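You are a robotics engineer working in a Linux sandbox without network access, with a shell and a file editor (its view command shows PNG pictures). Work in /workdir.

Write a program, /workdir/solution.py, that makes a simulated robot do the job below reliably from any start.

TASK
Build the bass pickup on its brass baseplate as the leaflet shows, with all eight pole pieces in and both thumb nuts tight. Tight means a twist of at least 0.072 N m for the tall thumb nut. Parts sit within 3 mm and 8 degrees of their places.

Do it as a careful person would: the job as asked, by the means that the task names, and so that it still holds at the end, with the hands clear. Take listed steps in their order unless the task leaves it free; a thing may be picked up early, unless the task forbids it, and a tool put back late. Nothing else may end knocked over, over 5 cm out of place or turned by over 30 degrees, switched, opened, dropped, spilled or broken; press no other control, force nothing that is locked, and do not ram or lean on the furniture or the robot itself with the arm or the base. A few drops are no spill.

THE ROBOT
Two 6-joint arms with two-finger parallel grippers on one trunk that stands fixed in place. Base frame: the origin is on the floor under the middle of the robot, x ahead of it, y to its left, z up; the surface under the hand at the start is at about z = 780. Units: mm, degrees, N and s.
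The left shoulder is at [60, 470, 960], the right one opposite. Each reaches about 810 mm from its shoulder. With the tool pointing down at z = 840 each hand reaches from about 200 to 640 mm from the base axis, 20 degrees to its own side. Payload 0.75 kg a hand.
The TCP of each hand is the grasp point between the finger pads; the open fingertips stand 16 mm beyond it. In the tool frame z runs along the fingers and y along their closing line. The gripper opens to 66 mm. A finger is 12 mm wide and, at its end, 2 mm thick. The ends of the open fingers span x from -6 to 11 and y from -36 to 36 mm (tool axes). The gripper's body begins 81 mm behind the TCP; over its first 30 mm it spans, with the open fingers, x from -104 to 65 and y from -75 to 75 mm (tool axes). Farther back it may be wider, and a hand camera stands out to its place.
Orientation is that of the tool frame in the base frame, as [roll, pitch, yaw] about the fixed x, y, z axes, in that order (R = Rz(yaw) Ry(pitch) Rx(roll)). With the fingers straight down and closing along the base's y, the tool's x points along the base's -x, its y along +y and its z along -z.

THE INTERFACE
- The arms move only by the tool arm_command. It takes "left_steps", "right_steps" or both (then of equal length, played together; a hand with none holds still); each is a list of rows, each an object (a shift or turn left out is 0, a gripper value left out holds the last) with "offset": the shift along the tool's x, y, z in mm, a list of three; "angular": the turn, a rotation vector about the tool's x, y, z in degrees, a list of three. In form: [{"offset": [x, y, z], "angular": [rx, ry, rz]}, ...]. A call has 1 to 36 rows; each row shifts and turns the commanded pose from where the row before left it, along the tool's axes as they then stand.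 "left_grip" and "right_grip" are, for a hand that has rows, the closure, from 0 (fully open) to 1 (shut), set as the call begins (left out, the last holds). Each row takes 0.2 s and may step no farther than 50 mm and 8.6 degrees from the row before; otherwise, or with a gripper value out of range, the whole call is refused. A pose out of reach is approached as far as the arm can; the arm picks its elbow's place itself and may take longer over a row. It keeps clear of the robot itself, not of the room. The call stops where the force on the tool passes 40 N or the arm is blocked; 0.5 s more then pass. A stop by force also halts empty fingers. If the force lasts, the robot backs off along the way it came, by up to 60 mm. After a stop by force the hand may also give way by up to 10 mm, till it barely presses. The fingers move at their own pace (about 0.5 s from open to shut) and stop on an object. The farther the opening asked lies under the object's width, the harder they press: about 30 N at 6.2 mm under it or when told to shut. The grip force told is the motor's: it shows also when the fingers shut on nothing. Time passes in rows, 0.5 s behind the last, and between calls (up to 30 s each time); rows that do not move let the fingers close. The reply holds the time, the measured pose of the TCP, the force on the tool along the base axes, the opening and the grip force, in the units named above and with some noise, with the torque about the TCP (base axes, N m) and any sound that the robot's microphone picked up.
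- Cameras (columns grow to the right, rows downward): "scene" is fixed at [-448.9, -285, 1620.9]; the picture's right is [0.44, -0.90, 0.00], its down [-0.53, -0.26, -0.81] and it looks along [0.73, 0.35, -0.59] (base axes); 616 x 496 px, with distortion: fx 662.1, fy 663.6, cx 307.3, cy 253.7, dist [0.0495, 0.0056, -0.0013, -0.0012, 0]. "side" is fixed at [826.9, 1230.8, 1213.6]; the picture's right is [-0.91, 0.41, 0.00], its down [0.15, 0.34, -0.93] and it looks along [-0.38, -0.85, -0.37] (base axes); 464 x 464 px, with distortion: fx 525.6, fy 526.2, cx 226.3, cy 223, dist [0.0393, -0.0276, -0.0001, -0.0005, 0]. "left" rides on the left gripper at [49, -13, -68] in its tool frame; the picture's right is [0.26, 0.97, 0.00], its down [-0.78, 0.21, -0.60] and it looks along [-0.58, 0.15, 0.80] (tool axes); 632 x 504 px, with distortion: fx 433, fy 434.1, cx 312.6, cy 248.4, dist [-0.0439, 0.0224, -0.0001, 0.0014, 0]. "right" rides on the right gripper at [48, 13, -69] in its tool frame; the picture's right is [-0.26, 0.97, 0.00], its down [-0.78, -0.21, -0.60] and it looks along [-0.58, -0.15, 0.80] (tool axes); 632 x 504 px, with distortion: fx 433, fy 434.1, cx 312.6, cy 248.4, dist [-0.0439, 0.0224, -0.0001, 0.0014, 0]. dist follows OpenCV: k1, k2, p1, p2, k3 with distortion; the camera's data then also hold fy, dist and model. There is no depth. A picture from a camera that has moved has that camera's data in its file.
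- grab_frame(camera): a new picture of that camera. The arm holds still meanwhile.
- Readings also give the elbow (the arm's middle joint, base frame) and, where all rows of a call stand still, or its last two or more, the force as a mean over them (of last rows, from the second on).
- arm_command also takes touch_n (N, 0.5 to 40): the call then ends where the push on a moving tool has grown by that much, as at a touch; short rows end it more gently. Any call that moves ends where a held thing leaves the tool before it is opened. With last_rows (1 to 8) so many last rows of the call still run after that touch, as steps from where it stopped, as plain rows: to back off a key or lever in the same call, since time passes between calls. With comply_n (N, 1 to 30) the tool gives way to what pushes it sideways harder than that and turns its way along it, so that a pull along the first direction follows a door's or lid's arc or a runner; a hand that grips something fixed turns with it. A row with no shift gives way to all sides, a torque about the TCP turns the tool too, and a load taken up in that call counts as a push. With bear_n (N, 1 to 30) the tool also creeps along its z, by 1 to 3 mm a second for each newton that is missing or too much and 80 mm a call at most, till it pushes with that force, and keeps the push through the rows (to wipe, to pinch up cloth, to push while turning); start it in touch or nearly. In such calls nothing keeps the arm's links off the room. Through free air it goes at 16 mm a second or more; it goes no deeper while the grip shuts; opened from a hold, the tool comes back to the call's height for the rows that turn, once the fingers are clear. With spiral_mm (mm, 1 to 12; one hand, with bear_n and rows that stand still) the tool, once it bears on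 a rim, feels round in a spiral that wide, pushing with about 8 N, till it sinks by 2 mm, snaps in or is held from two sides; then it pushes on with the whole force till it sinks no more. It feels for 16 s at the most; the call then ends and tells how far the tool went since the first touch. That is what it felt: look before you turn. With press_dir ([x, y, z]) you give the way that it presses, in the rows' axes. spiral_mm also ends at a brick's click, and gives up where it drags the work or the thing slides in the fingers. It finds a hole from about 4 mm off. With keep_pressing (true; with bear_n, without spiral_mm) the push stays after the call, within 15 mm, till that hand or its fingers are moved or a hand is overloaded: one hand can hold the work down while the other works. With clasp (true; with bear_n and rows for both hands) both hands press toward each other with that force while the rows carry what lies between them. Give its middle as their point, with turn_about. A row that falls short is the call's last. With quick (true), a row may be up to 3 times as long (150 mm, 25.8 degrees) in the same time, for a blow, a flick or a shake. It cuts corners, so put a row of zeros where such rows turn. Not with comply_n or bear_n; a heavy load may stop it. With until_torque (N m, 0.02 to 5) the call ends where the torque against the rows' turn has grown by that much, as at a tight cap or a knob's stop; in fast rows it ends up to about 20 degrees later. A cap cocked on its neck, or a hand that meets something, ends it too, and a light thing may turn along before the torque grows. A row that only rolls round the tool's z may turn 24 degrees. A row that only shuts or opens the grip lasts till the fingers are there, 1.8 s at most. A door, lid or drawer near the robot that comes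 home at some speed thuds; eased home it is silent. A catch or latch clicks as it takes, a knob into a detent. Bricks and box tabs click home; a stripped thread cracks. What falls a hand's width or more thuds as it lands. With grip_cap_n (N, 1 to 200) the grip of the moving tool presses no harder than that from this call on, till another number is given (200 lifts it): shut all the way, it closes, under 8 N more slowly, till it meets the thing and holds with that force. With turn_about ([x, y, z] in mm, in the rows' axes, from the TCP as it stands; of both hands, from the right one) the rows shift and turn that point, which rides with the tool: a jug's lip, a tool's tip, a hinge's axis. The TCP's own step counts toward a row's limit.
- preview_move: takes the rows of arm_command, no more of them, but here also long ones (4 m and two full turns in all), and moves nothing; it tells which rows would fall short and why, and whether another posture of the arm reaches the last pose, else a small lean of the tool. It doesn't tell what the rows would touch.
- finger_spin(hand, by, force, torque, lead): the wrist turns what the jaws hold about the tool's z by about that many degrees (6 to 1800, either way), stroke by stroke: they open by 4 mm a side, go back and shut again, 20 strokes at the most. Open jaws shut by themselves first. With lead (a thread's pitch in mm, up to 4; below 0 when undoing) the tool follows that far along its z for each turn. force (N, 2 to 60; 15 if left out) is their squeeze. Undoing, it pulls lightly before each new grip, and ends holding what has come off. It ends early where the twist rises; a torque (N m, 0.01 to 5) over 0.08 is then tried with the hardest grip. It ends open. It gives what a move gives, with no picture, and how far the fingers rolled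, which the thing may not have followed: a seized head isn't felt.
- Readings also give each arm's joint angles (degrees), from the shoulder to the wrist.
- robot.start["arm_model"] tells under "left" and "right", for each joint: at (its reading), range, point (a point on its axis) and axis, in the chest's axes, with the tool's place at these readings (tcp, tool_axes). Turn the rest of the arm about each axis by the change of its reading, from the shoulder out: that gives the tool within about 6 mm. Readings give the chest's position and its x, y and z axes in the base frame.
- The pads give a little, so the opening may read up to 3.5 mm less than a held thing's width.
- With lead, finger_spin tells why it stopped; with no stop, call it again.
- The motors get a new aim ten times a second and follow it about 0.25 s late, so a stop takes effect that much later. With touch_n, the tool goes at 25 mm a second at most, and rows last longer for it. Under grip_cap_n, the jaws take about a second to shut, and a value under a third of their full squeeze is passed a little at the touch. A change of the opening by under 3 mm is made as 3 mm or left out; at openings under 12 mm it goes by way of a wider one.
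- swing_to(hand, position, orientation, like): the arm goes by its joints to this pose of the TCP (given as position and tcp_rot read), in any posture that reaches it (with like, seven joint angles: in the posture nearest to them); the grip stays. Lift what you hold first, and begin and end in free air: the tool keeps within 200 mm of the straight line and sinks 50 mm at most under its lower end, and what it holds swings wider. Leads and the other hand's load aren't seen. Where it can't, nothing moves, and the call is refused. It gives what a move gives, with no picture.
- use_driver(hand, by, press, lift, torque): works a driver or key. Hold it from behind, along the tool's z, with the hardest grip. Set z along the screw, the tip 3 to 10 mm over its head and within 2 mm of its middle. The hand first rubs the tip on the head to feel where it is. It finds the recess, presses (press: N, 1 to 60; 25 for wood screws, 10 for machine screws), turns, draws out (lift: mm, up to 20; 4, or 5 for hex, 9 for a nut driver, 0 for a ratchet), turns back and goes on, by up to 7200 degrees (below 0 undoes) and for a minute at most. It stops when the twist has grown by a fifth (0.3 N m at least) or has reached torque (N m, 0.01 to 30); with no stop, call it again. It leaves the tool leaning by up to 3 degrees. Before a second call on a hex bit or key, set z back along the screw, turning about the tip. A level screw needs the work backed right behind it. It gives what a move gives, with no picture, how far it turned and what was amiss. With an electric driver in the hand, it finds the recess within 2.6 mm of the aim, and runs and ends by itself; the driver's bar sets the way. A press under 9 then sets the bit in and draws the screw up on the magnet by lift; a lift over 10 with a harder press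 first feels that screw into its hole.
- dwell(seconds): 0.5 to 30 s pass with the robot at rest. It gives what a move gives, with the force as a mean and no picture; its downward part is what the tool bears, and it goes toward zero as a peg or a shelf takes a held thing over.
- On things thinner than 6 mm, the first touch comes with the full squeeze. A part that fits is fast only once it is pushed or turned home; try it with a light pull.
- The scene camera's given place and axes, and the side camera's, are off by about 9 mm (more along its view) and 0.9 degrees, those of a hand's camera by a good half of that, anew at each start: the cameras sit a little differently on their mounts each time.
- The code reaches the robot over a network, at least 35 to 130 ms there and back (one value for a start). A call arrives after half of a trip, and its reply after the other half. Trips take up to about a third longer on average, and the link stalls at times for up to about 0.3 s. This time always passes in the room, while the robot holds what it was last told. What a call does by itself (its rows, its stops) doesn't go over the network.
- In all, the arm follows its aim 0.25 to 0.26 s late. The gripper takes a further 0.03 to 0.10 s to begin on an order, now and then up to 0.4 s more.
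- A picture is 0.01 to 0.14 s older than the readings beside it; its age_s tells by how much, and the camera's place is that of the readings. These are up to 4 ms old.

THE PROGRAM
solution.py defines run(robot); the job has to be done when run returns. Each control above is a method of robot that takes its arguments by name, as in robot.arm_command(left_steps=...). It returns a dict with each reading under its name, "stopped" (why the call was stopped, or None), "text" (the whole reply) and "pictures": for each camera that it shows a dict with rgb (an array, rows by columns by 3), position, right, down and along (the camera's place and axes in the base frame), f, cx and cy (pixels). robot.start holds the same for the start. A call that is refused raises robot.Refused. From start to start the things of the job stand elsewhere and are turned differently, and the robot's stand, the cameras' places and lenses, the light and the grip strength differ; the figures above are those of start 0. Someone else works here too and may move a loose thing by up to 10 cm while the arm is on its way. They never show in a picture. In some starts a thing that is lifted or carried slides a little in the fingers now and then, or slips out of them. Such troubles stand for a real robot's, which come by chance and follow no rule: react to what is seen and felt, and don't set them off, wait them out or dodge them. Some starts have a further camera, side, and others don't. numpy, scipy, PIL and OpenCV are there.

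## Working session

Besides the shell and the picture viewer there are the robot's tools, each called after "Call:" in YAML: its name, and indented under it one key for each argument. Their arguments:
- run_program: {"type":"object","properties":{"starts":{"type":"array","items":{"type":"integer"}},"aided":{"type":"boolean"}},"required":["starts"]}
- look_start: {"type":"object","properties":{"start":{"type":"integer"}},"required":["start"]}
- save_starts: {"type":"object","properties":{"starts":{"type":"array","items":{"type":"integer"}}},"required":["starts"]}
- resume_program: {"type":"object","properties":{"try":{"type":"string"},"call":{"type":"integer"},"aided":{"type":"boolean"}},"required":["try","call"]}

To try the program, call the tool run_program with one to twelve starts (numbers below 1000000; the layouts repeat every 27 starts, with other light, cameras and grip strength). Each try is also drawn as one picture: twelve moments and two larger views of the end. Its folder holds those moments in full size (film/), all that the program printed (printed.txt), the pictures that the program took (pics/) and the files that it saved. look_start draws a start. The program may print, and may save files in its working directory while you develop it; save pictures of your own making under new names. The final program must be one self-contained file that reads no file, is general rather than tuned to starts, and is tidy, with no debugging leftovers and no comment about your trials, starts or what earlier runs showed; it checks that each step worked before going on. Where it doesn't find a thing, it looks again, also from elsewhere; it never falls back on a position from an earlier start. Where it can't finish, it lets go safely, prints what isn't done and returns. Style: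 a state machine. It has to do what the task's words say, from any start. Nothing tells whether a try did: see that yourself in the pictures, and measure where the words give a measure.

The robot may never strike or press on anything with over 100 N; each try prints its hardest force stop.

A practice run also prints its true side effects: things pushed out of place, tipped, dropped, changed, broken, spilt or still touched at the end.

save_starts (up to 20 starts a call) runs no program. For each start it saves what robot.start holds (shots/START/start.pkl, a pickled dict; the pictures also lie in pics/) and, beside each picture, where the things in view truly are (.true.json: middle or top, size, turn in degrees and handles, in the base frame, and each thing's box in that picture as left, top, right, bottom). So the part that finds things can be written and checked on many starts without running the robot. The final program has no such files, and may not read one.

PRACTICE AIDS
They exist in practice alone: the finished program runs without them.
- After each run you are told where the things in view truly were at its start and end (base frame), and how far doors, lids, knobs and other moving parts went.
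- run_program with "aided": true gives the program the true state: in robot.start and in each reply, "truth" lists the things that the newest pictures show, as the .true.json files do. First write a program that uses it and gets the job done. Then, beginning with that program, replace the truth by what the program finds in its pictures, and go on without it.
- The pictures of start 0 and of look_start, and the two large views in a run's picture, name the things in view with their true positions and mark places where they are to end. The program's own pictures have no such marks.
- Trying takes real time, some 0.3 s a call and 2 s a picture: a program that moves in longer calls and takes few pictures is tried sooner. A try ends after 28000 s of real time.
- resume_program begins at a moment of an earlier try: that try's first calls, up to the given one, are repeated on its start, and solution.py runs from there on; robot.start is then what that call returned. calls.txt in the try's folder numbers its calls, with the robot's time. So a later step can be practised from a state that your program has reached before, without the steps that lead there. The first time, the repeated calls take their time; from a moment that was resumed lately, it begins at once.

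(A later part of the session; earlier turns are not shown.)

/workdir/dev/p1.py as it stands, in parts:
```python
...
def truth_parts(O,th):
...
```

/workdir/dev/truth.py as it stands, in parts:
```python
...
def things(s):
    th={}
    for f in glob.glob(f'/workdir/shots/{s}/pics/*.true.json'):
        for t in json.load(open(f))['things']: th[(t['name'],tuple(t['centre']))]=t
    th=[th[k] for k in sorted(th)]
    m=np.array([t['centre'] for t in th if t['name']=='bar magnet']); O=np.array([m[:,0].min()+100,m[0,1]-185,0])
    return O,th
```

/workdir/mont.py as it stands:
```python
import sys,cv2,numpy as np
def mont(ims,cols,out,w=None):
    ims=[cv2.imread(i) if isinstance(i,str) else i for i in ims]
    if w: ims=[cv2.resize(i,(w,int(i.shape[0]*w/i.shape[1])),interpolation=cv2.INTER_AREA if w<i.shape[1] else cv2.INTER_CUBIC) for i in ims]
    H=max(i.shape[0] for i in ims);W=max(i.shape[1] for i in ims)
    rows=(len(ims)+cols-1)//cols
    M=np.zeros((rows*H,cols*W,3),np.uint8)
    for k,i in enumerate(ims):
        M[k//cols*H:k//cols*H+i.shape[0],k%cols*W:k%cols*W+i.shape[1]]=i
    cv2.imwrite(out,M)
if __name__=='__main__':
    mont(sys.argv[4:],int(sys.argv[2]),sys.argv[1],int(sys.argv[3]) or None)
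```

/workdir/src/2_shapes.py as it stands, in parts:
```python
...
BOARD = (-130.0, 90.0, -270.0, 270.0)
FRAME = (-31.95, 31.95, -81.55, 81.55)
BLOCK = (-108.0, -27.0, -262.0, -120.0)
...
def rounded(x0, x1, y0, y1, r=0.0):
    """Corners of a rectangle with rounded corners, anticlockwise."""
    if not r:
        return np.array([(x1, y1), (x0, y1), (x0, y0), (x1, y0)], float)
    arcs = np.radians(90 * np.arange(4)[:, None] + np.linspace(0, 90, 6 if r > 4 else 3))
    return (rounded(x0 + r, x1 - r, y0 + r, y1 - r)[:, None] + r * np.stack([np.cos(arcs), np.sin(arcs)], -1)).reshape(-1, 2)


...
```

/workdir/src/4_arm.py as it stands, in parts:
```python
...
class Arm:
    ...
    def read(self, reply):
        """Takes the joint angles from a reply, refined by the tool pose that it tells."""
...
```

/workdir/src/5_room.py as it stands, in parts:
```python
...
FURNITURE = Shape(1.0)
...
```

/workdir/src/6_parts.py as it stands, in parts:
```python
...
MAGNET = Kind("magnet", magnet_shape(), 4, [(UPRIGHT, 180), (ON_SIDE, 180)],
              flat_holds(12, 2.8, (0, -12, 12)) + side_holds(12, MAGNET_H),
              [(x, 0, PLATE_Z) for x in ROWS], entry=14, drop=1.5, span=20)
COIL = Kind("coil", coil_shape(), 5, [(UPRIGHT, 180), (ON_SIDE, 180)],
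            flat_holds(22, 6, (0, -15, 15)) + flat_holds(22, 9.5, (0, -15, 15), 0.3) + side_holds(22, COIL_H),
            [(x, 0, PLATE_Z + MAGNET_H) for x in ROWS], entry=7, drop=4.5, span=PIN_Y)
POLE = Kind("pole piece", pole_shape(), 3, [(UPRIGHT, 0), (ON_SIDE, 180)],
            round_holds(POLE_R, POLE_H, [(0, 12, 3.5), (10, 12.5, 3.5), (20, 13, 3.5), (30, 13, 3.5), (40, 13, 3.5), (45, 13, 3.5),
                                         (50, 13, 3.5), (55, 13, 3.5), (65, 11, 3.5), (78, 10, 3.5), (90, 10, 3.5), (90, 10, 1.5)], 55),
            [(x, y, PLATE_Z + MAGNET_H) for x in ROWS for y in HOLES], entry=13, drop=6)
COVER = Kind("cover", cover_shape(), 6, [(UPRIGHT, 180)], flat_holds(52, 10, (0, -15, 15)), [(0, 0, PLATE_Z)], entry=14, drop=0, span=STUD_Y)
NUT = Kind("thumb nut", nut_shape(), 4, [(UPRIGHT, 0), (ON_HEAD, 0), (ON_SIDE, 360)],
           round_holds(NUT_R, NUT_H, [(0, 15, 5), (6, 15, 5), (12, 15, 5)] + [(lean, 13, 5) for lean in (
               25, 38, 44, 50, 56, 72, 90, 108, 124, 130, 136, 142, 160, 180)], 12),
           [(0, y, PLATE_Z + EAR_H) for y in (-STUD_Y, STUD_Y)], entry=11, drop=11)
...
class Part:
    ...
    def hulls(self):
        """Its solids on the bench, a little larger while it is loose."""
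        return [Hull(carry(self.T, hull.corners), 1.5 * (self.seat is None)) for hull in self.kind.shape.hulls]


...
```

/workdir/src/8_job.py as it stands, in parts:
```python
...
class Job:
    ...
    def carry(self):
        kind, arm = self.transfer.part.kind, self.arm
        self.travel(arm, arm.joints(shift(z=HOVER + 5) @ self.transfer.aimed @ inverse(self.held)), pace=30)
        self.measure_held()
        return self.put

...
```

```bash
cd /workdir; cat dev/truth.py dev/p1.py dev/p2.py dev/load.py; python - <<'E'
import sys; sys.path.insert(0,'dev')
exec(open('dev/truth.py').read())
import numpy as np
np.set_printoptions(suppress=True,precision=1,linewidth=200)
O,L=things(26)
print(O, L[0])
E
```

```text
import json,glob,numpy as np
def things(s):
    th={}
    for f in glob.glob(f'/workdir/shots/{s}/pics/*.true.json'):
        for t in json.load(open(f))['things']: th[(t['name'],tuple(t['centre']))]=t
    th=[th[k] for k in sorted(th)]
    m=np.array([t['centre'] for t in th if t['name']=='bar magnet']); O=np.array([m[:,0].min()+100,m[0,1]-185,0])
    return O,th
exec(open('dev/load.py').read())
KN={'bar magnet':MAGNET,'pickup coil':COIL,'pole piece':POLE,'pickup cover':COVER,'tall thumb nut':NUT}
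def truth_parts(O,th):
    P=[]
    for t in th:
        k=KN.get(t['name'])
        if not k: continue
        c=np.array(t['centre'])-O; tilt=t['tilt']
        if k.round: rest=UPRIGHT if tilt<30 else ON_HEAD if tilt>150 else turn(Y,90)
        else: rest=UPRIGHT if tilt<60 else ON_SIDE
        z=798 if k is MAGNET else BOARD_Z if inside(BOARD,c) else TABLE_Z
        P.append(Part(k,k.resting(rest,np.array([[c[0],c[1],t['yaw'],z]]))[0]))
    return P
class R0: pass
def note(w,*a):
    global last
    if w=='plan': last=a
if __name__=='__main__':
  for s in map(int,sys.argv[1:]):
    O,th=things(s); r=R0(); r.start=pickle.load(open(f'shots/{s}/start.pkl','rb')); parts=truth_parts(O,th)
    arms=[Arm(r,h,O) for h in('left','right')]; plat=box(-700,195-O[0],-900,900,700,840); active=arms[1]
    def room_without(x): return Room(FURNITURE.hulls+BENCH.hulls+[plat]+[h for p in parts if p is not x for h in p.hulls()])
    out=[]; t0=time.process_time()
    for k in ORDER:
        n=0
        while any(p.kind is k and p.seat is None for p in parts) and n<20:
            t=plan(k,parts,room_without,arms,active); n+=1
            if t is None: out.append('FAIL:%s%s'%(k.name,[(p.centre.round(),p.T[:3,2].round(1)) for p in parts if p.kind is k and p.seat is None])); break
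            active=t.arm; t.part.T,t.part.seat=t.target,t.seat
            if not k.round and t.target[2,2]<.9 and t.target[2,2]>.1: t.part.T=k.resting(UPRIGHT,np.array([[*k.centre(t.target)[:2],np.degrees(np.arctan2(t.target[1,0],t.target[0,0])),BOARD_Z]]))[0]
            out.append('%s%s%s%d/%d'%(k.name[0] if k is not COVER else 'V',t.arm.hand[0].upper(),'~' if t.seat is None else '',angle(t.take.tool[:3,2],-Z).round(),angle(t.put.tool[:3,2],-Z).round())+('!' if t.take.opening-t.take.width<5 else ''))
    print(s,len(out),'%.0fs'%(time.process_time()-t0),*out,flush=True)
exec(open('dev/p1.py').read().split("if __name__")[0])
# rich search for flat parts
for s in map(int,sys.argv[1:]):
    O,th=things(s); r=R0(); r.start=pickle.load(open(f'shots/{s}/start.pkl','rb')); parts=truth_parts(O,th)
    arms=[Arm(r,h,O) for h in('left','right')]; plat=box(-700,195-O[0],-900,900,700,840)
    for p in parts:
        k=p.kind
        if k not in (COIL,COVER): continue
        room=Room(FURNITURE.hulls+BENCH.hulls+[plat]+[h for q in parts if q is not p and ORDER.index(q.kind)>=ORDER.index(k) for h in q.hulls()])
        site=Site(k,p.T,room,arms,p)
        for a in range(2):
            for h in range(len(k.holds)):
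                if np.isfinite(site.costs[a,h]): site.check(a,h)
        if np.isfinite(site.costs).any(): continue
        W=22 if k is COIL else 52; res=[]
        for side in (0,-8,8,-16,16,-24,24):
          for lean in range(-56,57,8):
            for off in (0,-15,15,-30,30) + ((-38,38) if k is COVER else ()):
              T=hold(turn(Y,lean)@turn(X,side),[off,0,(7 if k is COIL else 14)+5.2*abs(np.sin(np.radians(lean)))],W,0)[0]
              for sy in k.symmetries[:2]:
                for arm in arms:
                    tool=p.T@sy@T; st=strain(arm,tool[None])[0]
                    if np.isfinite(st) and clear_grip(room,arm,tool,W): res.append((round(st+(side/8)**2+(lean/30)**2+abs(off)/25,1),arm.hand[0],side,lean,off))
        print(s,k.name,p.centre.round(),'axis',p.T[:3,0].round(2),'up',p.T[:3,2].round(2),len(res),sorted(res)[:3],flush=True)
import sys,pickle,json,time,glob,os
sys.path[:0]=['/workdir','/workdir/dev']
for f in sorted(glob.glob('/workdir/src/*.py')): exec(compile(open(f).read(),f,'exec'))
from mont import mont
from truth import things
np.set_printoptions(suppress=True,linewidth=220,precision=2)
def note(*a): pass
import functools
@functools.lru_cache(None)
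def getlog(run): return pickle.load(open(f'/workdir/runs/{run}/log.pkl','rb'))
@functools.lru_cache(None)
def picfiles(run):
    fs=sorted(glob.glob(f"/workdir/runs/{run}/pics/*.png"),key=lambda f:int(os.path.basename(f).split('_')[0]))
    return dict(zip([e[1] for e in getlog(run) if e[0]=='view'][::-1],fs[::-1]))
def getview(run,d):
    f=picfiles(run)[d['call']]
    v=View(dict(rgb=cv2.imread(f)[...,::-1],f=d['focal'][0],fy=d['focal'][1],cx=d['centre'][0],cy=d['centre'][1],dist=d['lens'],right=d['T'][:3,0],down=d['T'][:3,1],along=d['T'][:3,2],position=d['T'][:3,3]))
    v.mount,v.fingers,v.q,v.gap,v.call=d['mount'],finger_hulls(d['gap']),d['q'],d['gap'],d['call']; return v
def draw(v,items,scale=1,crop=None,exact=True):
    o,size=np.zeros(2),np.array(v.rgb.shape[1::-1])
    if crop is not None: o=v.project(np.array(crop[0],float))-crop[1]; size=np.array([2*crop[1]]*2)
    im=cv2.warpAffine(np.ascontiguousarray(v.rgb[...,::-1]),np.c_[np.eye(2)*scale,-o*scale],tuple((size*scale).astype(int)),flags=cv2.INTER_CUBIC)
    for k,(s,T) in enumerate(items):
        for u in v.trace(s,T,exact=exact).pixels: cv2.circle(im,tuple(((u-o)*scale).round().astype(int)),0 if scale<2 else 1,(0,0,255) if s is BENCH else (0,255,0),-1)
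    return im
[480. 130.   0.] {'name': 'bar magnet', 'centre': [380.0, 315.0, 801.0], 'size': [74.0, 12.0, 7.0], 'yaw': -90.0, 'tilt': 0, 'foot_top_z': [798.0, 805.0], 'box': [340, 75, 438, 112]}
```

```bash
cd /workdir; cat > dev/m1.py <<'E'
exec(open('dev/p1.py').read().split("if __name__")[0])
# top-down maps of layouts
ims=[]
for s in map(int,sys.argv[1:]):
    O,th=things(s); parts=truth_parts(O,th); S=1.5
    im=np.full((int(330*S),int(640*S),3),235,np.uint8)
    P=lambda p: np.round(np.c_[(320-p[:,1])*S,(150-p[:,0])*S]).astype(np.int32)
    def poly(c,col): cv2.fillConvexPoly(im,cv2.convexHull(P(c)),col)
    for h in FURNITURE.hulls[1:]: poly(h.corners,(90,90,90))
    poly(rounded(*BOARD),(230,190,150)); poly(rounded(*FRAME),(120,190,220)); poly(rounded(*BLOCK),(120,170,220))
    for p in parts:
        col={MAGNET:(40,40,40),COIL:(0,60,160),POLE:(0,130,0),COVER:(160,0,160),NUT:(0,0,255)}[p.kind]
        for h in p.kind.shape.hulls: poly(carry(p.T,h.corners),col)
    cv2.putText(im,f'{s} O={O[:2]}',(5,20),0,.6,(255,255,255),2); ims.append(im)
    print(s,O[:2],[(t['name'][-5:],(np.array(t['centre'])-O).tolist(),t['yaw'],t['tilt']) for t in th if t['name']=='pickup coil' and t['centre'][0]-O[0]>80])
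while len(ims)%2: ims.append(ims[0]*0)
cv2.imwrite('v/a.png',np.vstack([np.hstack(ims[i:i+2]) for i in range(0,len(ims),2)]))
E
OPENBLAS_NUM_THREADS=1 python dev/m1.py 17 19 20 26 1 3
```

```text
17 [380. -20.] [(' coil', [93.0, 190.0, 798.0], 120.0, 21)]
19 [380.  30.] [(' coil', [94.0, 196.0, 797.0], 122.0, 19)]
20 [380. 130.] [(' coil', [100.0, 106.0, 794.0], 101.0, 25)]
26 [480. 130.] [(' coil', [102.0, 141.0, 786.0], 88.0, 0)]
1 [380.  30.] [(' coil', [111.0, 152.0, 791.0], -86.0, 90)]
3 [430. -70.] []
```

View /workdir/v/a.png

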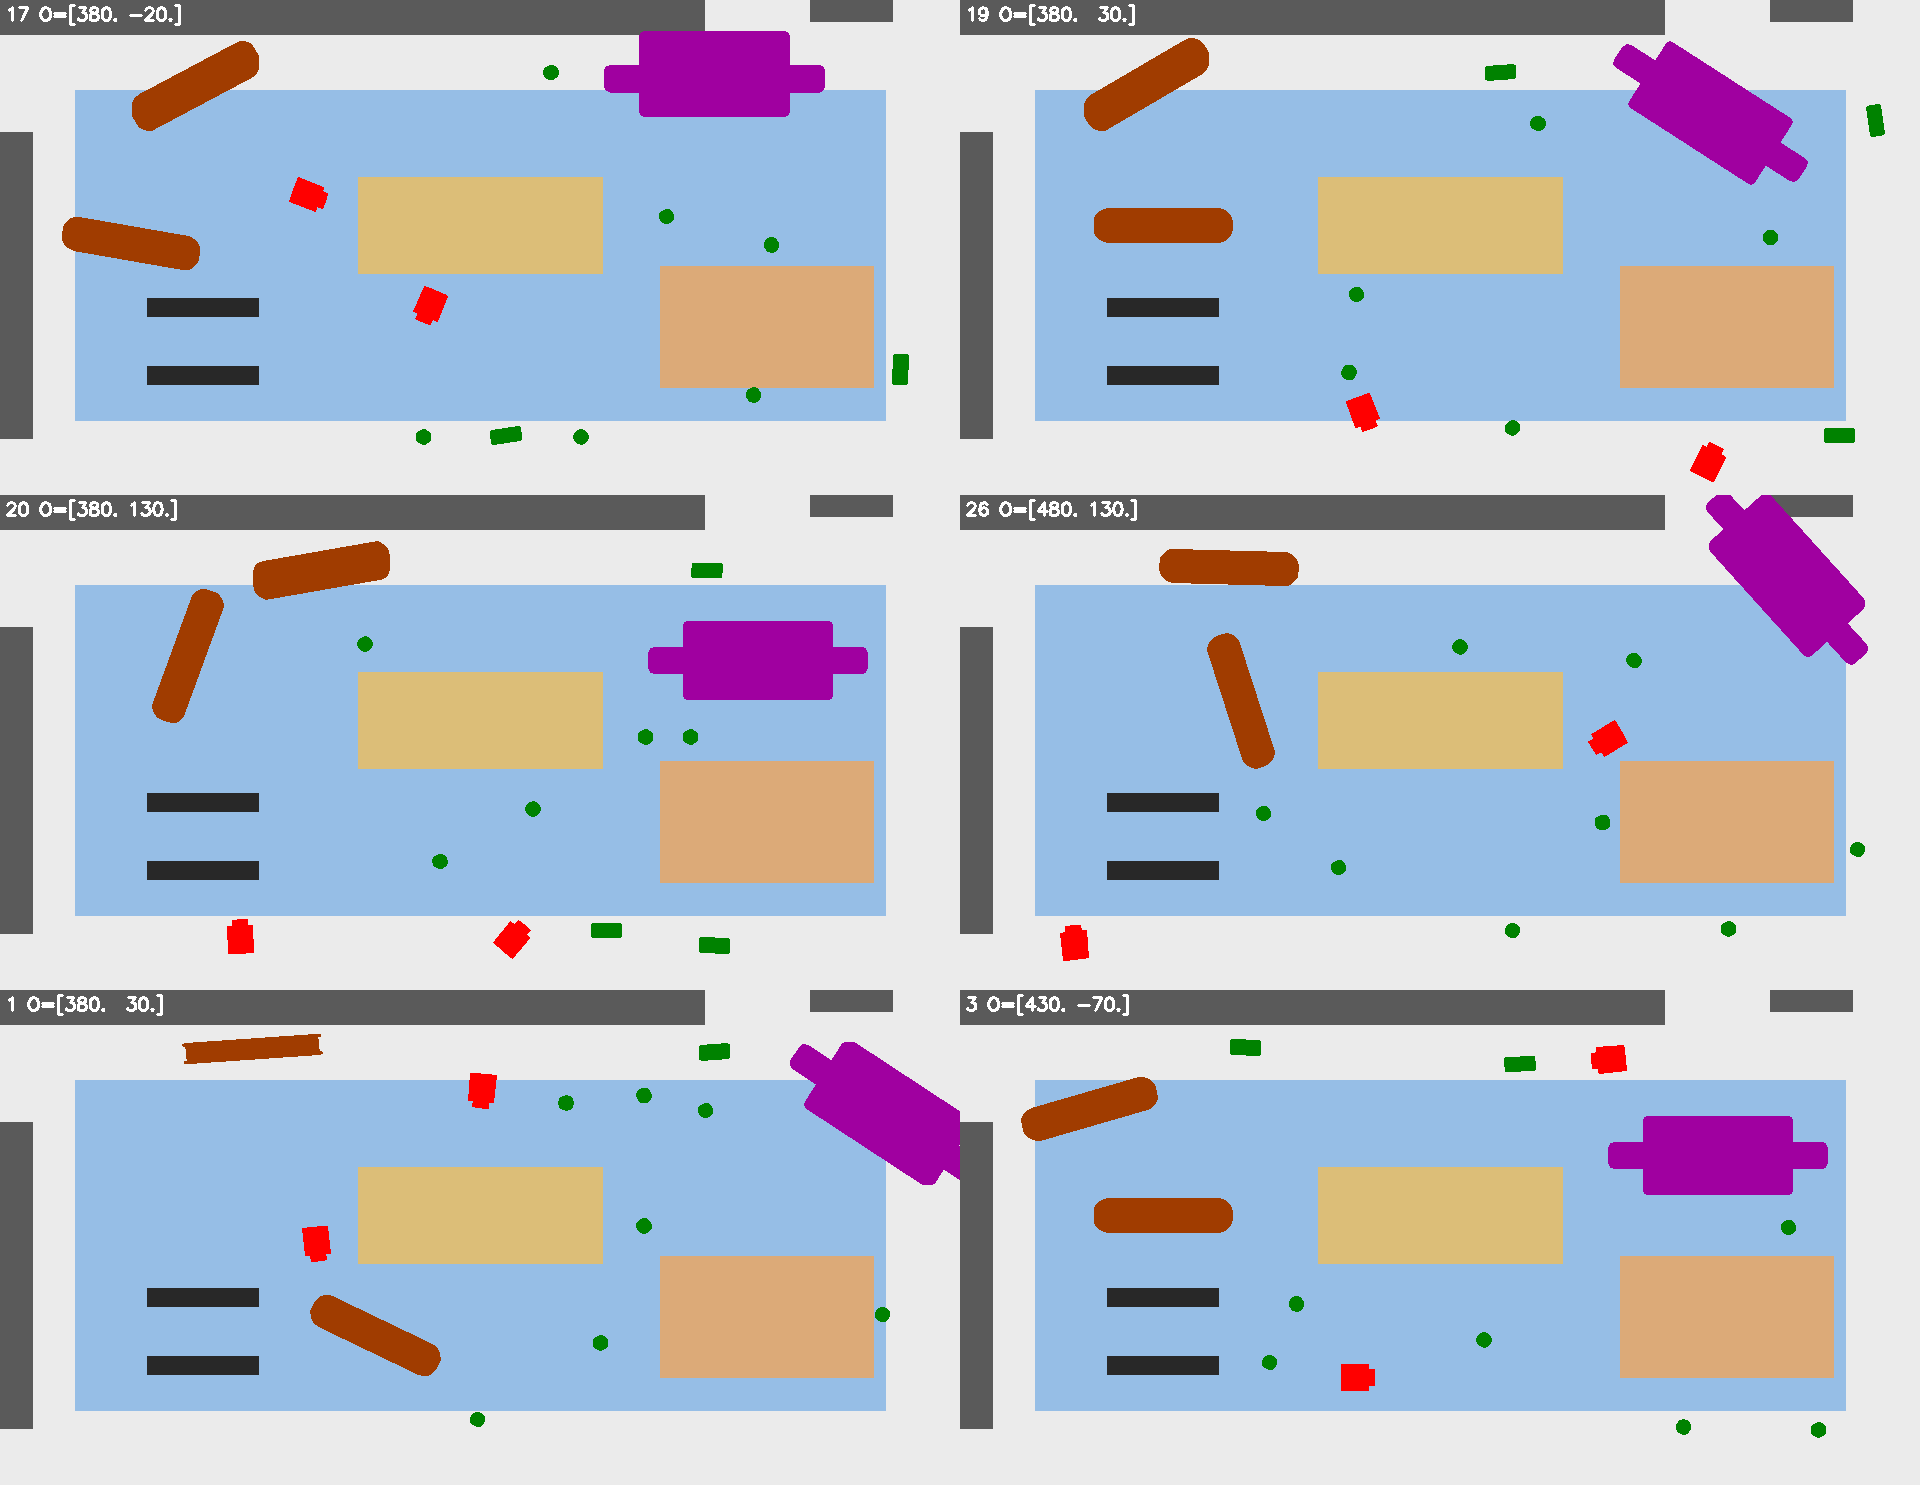

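```bash
cd /workdir; cat dev/h1.py dev/h2.py; ls runs | grep 013; grep -h "finger_spin" runs/013_start*/log.txt | sed 's/.*->//' | sed 's/[0-9.-]\+/N/g' | sort | uniq -c | sort -rn | head; grep -h "share=" runs/013_start*/log.txt | sed 's/.*share=\([0-9.]*\).*/\1/' | sort | awk '{a[NR]=$1} END{print a[int(NR*.02)],a[int(NR*.1)],a[int(NR*.25)],a[int(NR*.5)],a[int(NR*.9)]}'; grep "seen pole\|== insp" runs/013_start12/log.txt | head -20
```

```text
exec(open('dev/load.py').read())
KIND={k.name:k for k in ORDER}
run=sys.argv[1]; ims=[]
V={e[1]:e[2] for e in getlog(run) if e[0]=='view'}; H={e[1]:e for e in getlog(run) if e[0] in('held','seen')}
for c in map(int,sys.argv[2:]):
    v=getview(run,V[c]); items=[(BENCH,np.eye(4))]
    if c in H: e=H[c]; items.append((KIND[e[2]].shape,v.T@inverse(v.mount)@e[4] if e[0]=='held' else e[4]))
    ims.append(draw(v,items,1))
mont(ims,3,'v/a.png',632)
exec(open('dev/load.py').read())
KIND={k.name:k for k in ORDER}
ims=[]
for a in sys.argv[1:]:
    run,cs=a.split(':'); run=run.replace('s','_start')
    V={e[1]:e[2] for e in getlog(run) if e[0]=='view'}; H={e[1]:e for e in getlog(run) if e[0] in('held','seen')}
    for c in map(int,cs.split(',')):
        v=getview(run,V[c]); e=H[c]; k=KIND[e[2].replace(' slid','')]
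        T=v.T@inverse(v.mount)@e[4] if e[0]=='held' else e[4]
        r=int(1.5*k.radius*v.focal[0]/v.depth(k.centre(T)))+4
        ims+=[draw(v,[],150/r,(k.centre(T),r))[:298,:298],draw(v,[(k.shape,T)],150/r,(k.centre(T),r))[:298,:298]]
mont(ims,6,'v/a.png',298)
013_start1
013_start11
013_start12
013_start13
013_start14
013_start15
013_start16
013_start18
013_start3
013_start4
013_start5
013_start7
     54  fingers rolled: N | strokes: N | stopped: the jaws are shut, and hold nothing
     33  fingers rolled: N | strokes: N
     12  fingers rolled: N | strokes: N | stopped: the arm has no room for the strokes
      7  stops so far: N, the hardest at N N | fingers rolled: N | strokes: N | stopped: the jaws are shut, and hold nothing
      7  fingers rolled: N | strokes: N | stopped: the grip shut on nothing
      4  stopped: the force on the tool changed by as much as was asked; the commanded pose is now the measured one | fingers rolled: N | strokes: N
      4  head pan, tilt: [N, N] | fingers rolled: N | strokes: N | stopped: the jaws are shut, and hold nothing
      3  head pan, tilt: [N, N] | stops so far: N, the hardest at N N | fingers rolled: N | strokes: N | stopped: the jaws are shut, and hold nothing
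      3  head pan, tilt: [N, N] | fingers rolled: N | strokes: N
      2  fingers rolled: N | strokes: N | stopped: the twist at the wrist rose to the torque asked for
 0.10 0.85 0.96 1.00
[72] 125s == inspect
[98] 166s == inspect
[138] 207s == inspect
[173] 255s == inspect
[177] 274s seen pole piece [-150.07  -37.12  784.77] [ 0.01  0.13 -0.    0.    0.   -0.03] 0.62/76
[201] 298s == inspect
[202] 298s seen pole piece [-70.   130.   796.79] [-0.4  -0.41 -0.03  0.    0.   -1.17] 0.63/70
[204] 308s seen pole piece [-70.43 129.38 796.76] [-0.83  0.1  -0.01 -0.   -0.    0.79] 0.77/75
[252] 377s == inspect
[253] 377s seen pole piece [-11.5  28.5 812. ] [-0.15  0.27  0.    0.    0.    0.18] 0.71/48
[296] 439s == inspect
[320] 467s == inspect
[375] 532s == inspect
[400] 566s == inspect
[430] 623s == inspect
[481] 681s == inspect
```

```bash
cd /workdir; grep -n "rose to the torque" -B3 -A4 runs/013_start*/log.txt | cut -c1-260 | head -40; grep "seen" runs/013_start12/log.txt | cut -c1-130; grep "seen" runs/013_start5/log.txt | cut -c1-130 | tail -14
```

```text
runs/013_start1/log.txt-197-[180] 909s finger_spin {'hand': 'left', 'by': 1800, 'lead': 0.8, 'torque': 0.11} -> fingers rolled: 524.0 | strokes: 7
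runs/013_start1/log.txt-198-[181] 909s view left ok=True share=0.89 trim=[-0.13  0.18  0.19 -0.01 -0.01  0.03]
runs/013_start1/log.txt-199-[181] 909s nuts [(array([  0.,  74., 810.]), 122.0, 0), (array([ -1., -54., 810.]), 139.0, 0)] pinch [  3.35  61.49 817.75] q6 158 F[-3.8  2.7 -0.7] gap 48.0 g 0.1
runs/013_start1/log.txt:200:[182] 951s finger_spin {'hand': 'left', 'by': 1800, 'lead': 0.8, 'torque': 0.11} -> fingers rolled: 222.0 | strokes: 4 | stopped: the twist at the wrist rose to the torque asked for
runs/013_start1/log.txt-201-[183] 951s view left ok=True share=1.00 trim=[-0.06  0.06  0.09  0.02  0.02 -0.02]
runs/013_start1/log.txt-202-[183] 951s nuts [(array([  1.,  73., 810.]), -92.0, 0), (array([  0., -55., 810.]), 139.0, 0)] pinch [ -0.74  69.73 815.97] q6 32 F[-0.2 -0.2  0.2] gap 46.5 g 0.0
runs/013_start1/log.txt-203-[184] 952s == inspect
runs/013_start1/log.txt-204-[185] 952s view left ok=True share=0.99 trim=[ 0.07  0.17 -0.08  0.02  0.   -0.  ]
--
runs/013_start14/log.txt-106-[104] 315s finger_spin {'hand': 'left', 'by': 1080, 'lead': 0.8, 'torque': 0.11} -> fingers rolled: 77.0 | strokes: 3
runs/013_start14/log.txt-107-[105] 315s view left ok=False share=0.09 trim=[0. 0. 0. 0. 0. 0.]
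runs/013_start14/log.txt-108-[105] 315s nuts [(array([  1., -50., 820.]), 76.0, 15)] pinch [ -1.63 -77.07 804.35] q6 85 F[ 2.9 -7.2 -0.1] gap 64.4 g 0.0
runs/013_start14/log.txt:109:[106] 336s finger_spin {'hand': 'left', 'by': 1800, 'lead': 0.8, 'torque': 0.11} -> fingers rolled: 6.0 | strokes: 2 | stopped: the twist at the wrist rose to the torque asked for
runs/013_start14/log.txt-110-[107] 336s view left ok=False share=0.07 trim=[ 0.  0.  0. -0. -0.  0.]
runs/013_start14/log.txt-111-[107] 336s nuts [(array([ 12., 122., 800.]), -59.0, 90), (array([ -1., -46., 816.]), 65.0, 3)] pinch [ -8.07 -70.01 801.86] q6 98 F[ 5.1 -7.6  0.1] gap 44.8 g 0.1
runs/013_start14/log.txt-112-[108] 338s == inspect
runs/013_start14/log.txt-113-[109] 338s view left ok=False share=0.06 trim=[0. 0. 0. 0. 0. 0.]
--
runs/013_start15/log.txt-126-[120] 208s finger_spin {'hand': 'left', 'by': 180, 'lead': 0.8, 'torque': 0.11, 'force': 25} -> stops so far: 1, the hardest at 40 N | stopped: the force on the tool passed its limit at 40 N (the readings are from after the stop); 
runs/013_start15/log.txt-127-[121] 208s view left ok=True share=1.00 trim=[ 0.08 -0.02  0.09 -0.   -0.01  0.02]
runs/013_start15/log.txt-128-[121] 208s nuts [(array([   7., -172.,  800.]), 40.0, 90)] pinch [  1.42  65.58 817.11] q6 129 F[-1.9  0.9  0.3] gap 27.6 g 0.0
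runs/013_start15/log.txt:129:[122] 275s finger_spin {'hand': 'left', 'by': 360, 'lead': 0.8, 'torque': 0.11, 'force': 25} -> stops so far: 1, the hardest at 40 N | fingers rolled: 221.0 | strokes: 5 | stopped: the twist at the wrist rose to the torque asked fo
runs/013_start15/log.txt-130-[123] 275s view left ok=False share=0.00 trim=[0. 0. 0. 0. 0. 0.]
runs/013_start15/log.txt-131-[123] 275s nuts [(array([  13., -177.,  800.]), 38.0, 90)] pinch [ -0.69  74.48 809.69] q6 101 F[-11.7  10.3  13.3] gap 62.9 g 0.1
runs/013_start15/log.txt-132-[124] 277s == inspect
runs/013_start15/log.txt-133-[125] 277s view left ok=False share=0.15 trim=[0. 0. 0. 0. 0. 0.]
[35] 87s seen magnet [-100.21  185.08  801.85] [ 0.12  0.01 -0.02 -0.    0.01  0.07] 0.80/111
[73] 125s seen magnet [-11.5   0.  798.5] [-0.69 -0.32  0.04 -0.01 -0.01 -0.23] 0.71/137
[75] 127s seen magnet [-55.1  185.07 801.9 ] [ 0.06  0.02 -0.03  0.   -0.    0.19] 0.73/109
[99] 166s seen magnet [ 11.5   0.  798.5] [-0.09 -0.08  0.02 -0.01 -0.    0.17] 0.93/92
[102] 169s seen coil [ 33.   210.11 799.21] [ 0.37  0.01 -0.07 -0.01 -0.02 -0.  ] 0.95/161
[139] 207s seen coil [-11.5   0.  808.5] [-0.07 -1.16  0.15 -0.04 -0.02 -0.12] 0.73/181
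[141] 209s seen coil [ 86.14  34.93 799.34] [-0.01 -0.19  0.01 -0.01  0.    0.01] 0.96/112
[174] 255s seen coil [ 11.5   0.  808.5] [-0.4  -1.13  0.02 -0.01  0.    0.04] 0.84/116
[177] 274s seen pole piece [-150.07  -37.12  784.77] [ 0.01  0.13 -0.    0.    0.   -0.03] 0.62/76
[202] 298s seen pole piece [-70.   130.   796.79] [-0.4  -0.41 -0.03  0.    0.   -1.17] 0.63/70
[204] 308s seen pole piece [-70.43 129.38 796.76] [-0.83  0.1  -0.01 -0.   -0.    0.79] 0.77/75
[253] 377s seen pole piece [-11.5  28.5 812. ] [-0.15  0.27  0.    0.    0.    0.18] 0.71/48
[257] 389s seen cover [  26.04 -243.07  804.65] [-0.24  0.4  -0.1   0.    0.   -0.03] 0.86/216
[297] 439s seen cover [  0.     0.   806.75] [ 1.32  0.53  0.5   0.03 -0.03 -0.24] 0.91/234
[300] 444s seen thumb nut [-110.24 -296.79  789.17] [-1.61  0.03 -0.06  0.   -0.   -0.4 ] 0.76/63
[321] 467s seen thumb nut [  20. -210.  803.] [ 0.41  0.73 -0.02  0.    0.   -0.06] 0.53/62
[323] 471s seen thumb nut [  20.41 -209.27  802.98] [-0.14  0.84 -0.02 -0.    0.   -0.23] 0.29/63
[376] 532s seen thumb nut [  0. -64. 809.] [ 0.95 -0.82  0.   -0.    0.   -0.06] 0.14/63
[380] 542s seen thumb nut [-91.33 249.26 801.08] [-0.02  0.63 -0.01  0.    0.   -2.25] 0.46/98
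[401] 566s seen thumb nut [  10.   -190.    801.08] [-0.25  0.39 -0.05 -0.   -0.01 -1.35] 0.66/100
[404] 576s seen thumb nut [   9.63 -189.83  801.03] [ 0.11 -0.03 -0.02  0.    0.   -0.63] 0.64/76
[431] 623s seen thumb nut [-100.  130.  803.] [ 0.54  3.9  -0.   -0.    0.   -0.11] 0.62/60
[435] 633s seen thumb nut [-99.46 133.9  803.  ] [ 3.19 -0.68 -0.02  0.   -0.    0.35] 0.56/63
[482] 681s seen thumb nut [  0.  64. 809.] [ 0.87 -0.12  0.    0.   -0.    0.36] 0.21/58
[132] 210s seen coil [ 68.87 232.18 799.02] [ 0.52  0.12  0.09  0.03 -0.04 -0.04] 0.87/158
[167] 250s seen coil [ 11.5   0.  808.5] [ 0.07 -0.83  0.08 -0.06 -0.02 -0.02] 0.89/185
[169] 256s seen pole piece [ 53.1  -44.17 802.3 ] [ 0.2   0.1  -0.02 -0.01 -0.   -0.23] 0.74/76
[200] 288s seen pole piece [-11.5 -28.5 812. ] [ 0.12  0.5   0.   -0.    0.    0.1 ] 0.73/48
[202] 294s seen pole piece [-62.96  40.85 802.43] [ 0.17 -0.07 -0.01 -0.01 -0.   -0.04] 0.83/76
[239] 334s seen pole piece [ 11.5 -28.5 812. ] [ 0.59  0.36 -0.   -0.   -0.   -0.24] 0.85/48
[242] 340s seen pole piece [ 69.19  25.78 802.16] [ 0.15  0.1  -0.02 -0.   -0.01  0.12] 0.67/75
[279] 384s seen pole piece [-11.5  -9.5 812. ] [ 1.19 -0.12  0.    0.   -0.   -0.21] 0.79/48
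[282] 388s seen cover [  39.99 -185.08  804.67] [ 0.19  0.12 -0.02  0.01  0.01 -0.  ] 0.82/204
[318] 445s seen cover [  0.     0.   806.75] [ 1.7   0.61  0.29 -0.04 -0.01  0.05] 0.75/186
[321] 451s seen thumb nut [-92.49  75.97 801.1 ] [ 0.3   0.36 -0.01 -0.   -0.    1.23] 0.31/74
[350] 485s seen thumb nut [-100.   10.  803.] [ 1.47  2.22  0.01  0.   -0.   -0.72] 0.73/78
[352] 490s seen thumb nut [-98.53  12.22 803.01] [-0.54 -1.43  0.   -0.   -0.   -0.  ] 0.08/62
[398] 624s seen thumb nut [  0. -64. 809.] [-0.16  0.68 -0.01  0.    0.    0.04] 0.40/58
```

```bash
cd /workdir; OPENBLAS_NUM_THREADS=1 python dev/h2.py 013s12:253,321,323,376,380,435 013s5:200,279,321,352,398,350
```

```text
(no output)
```

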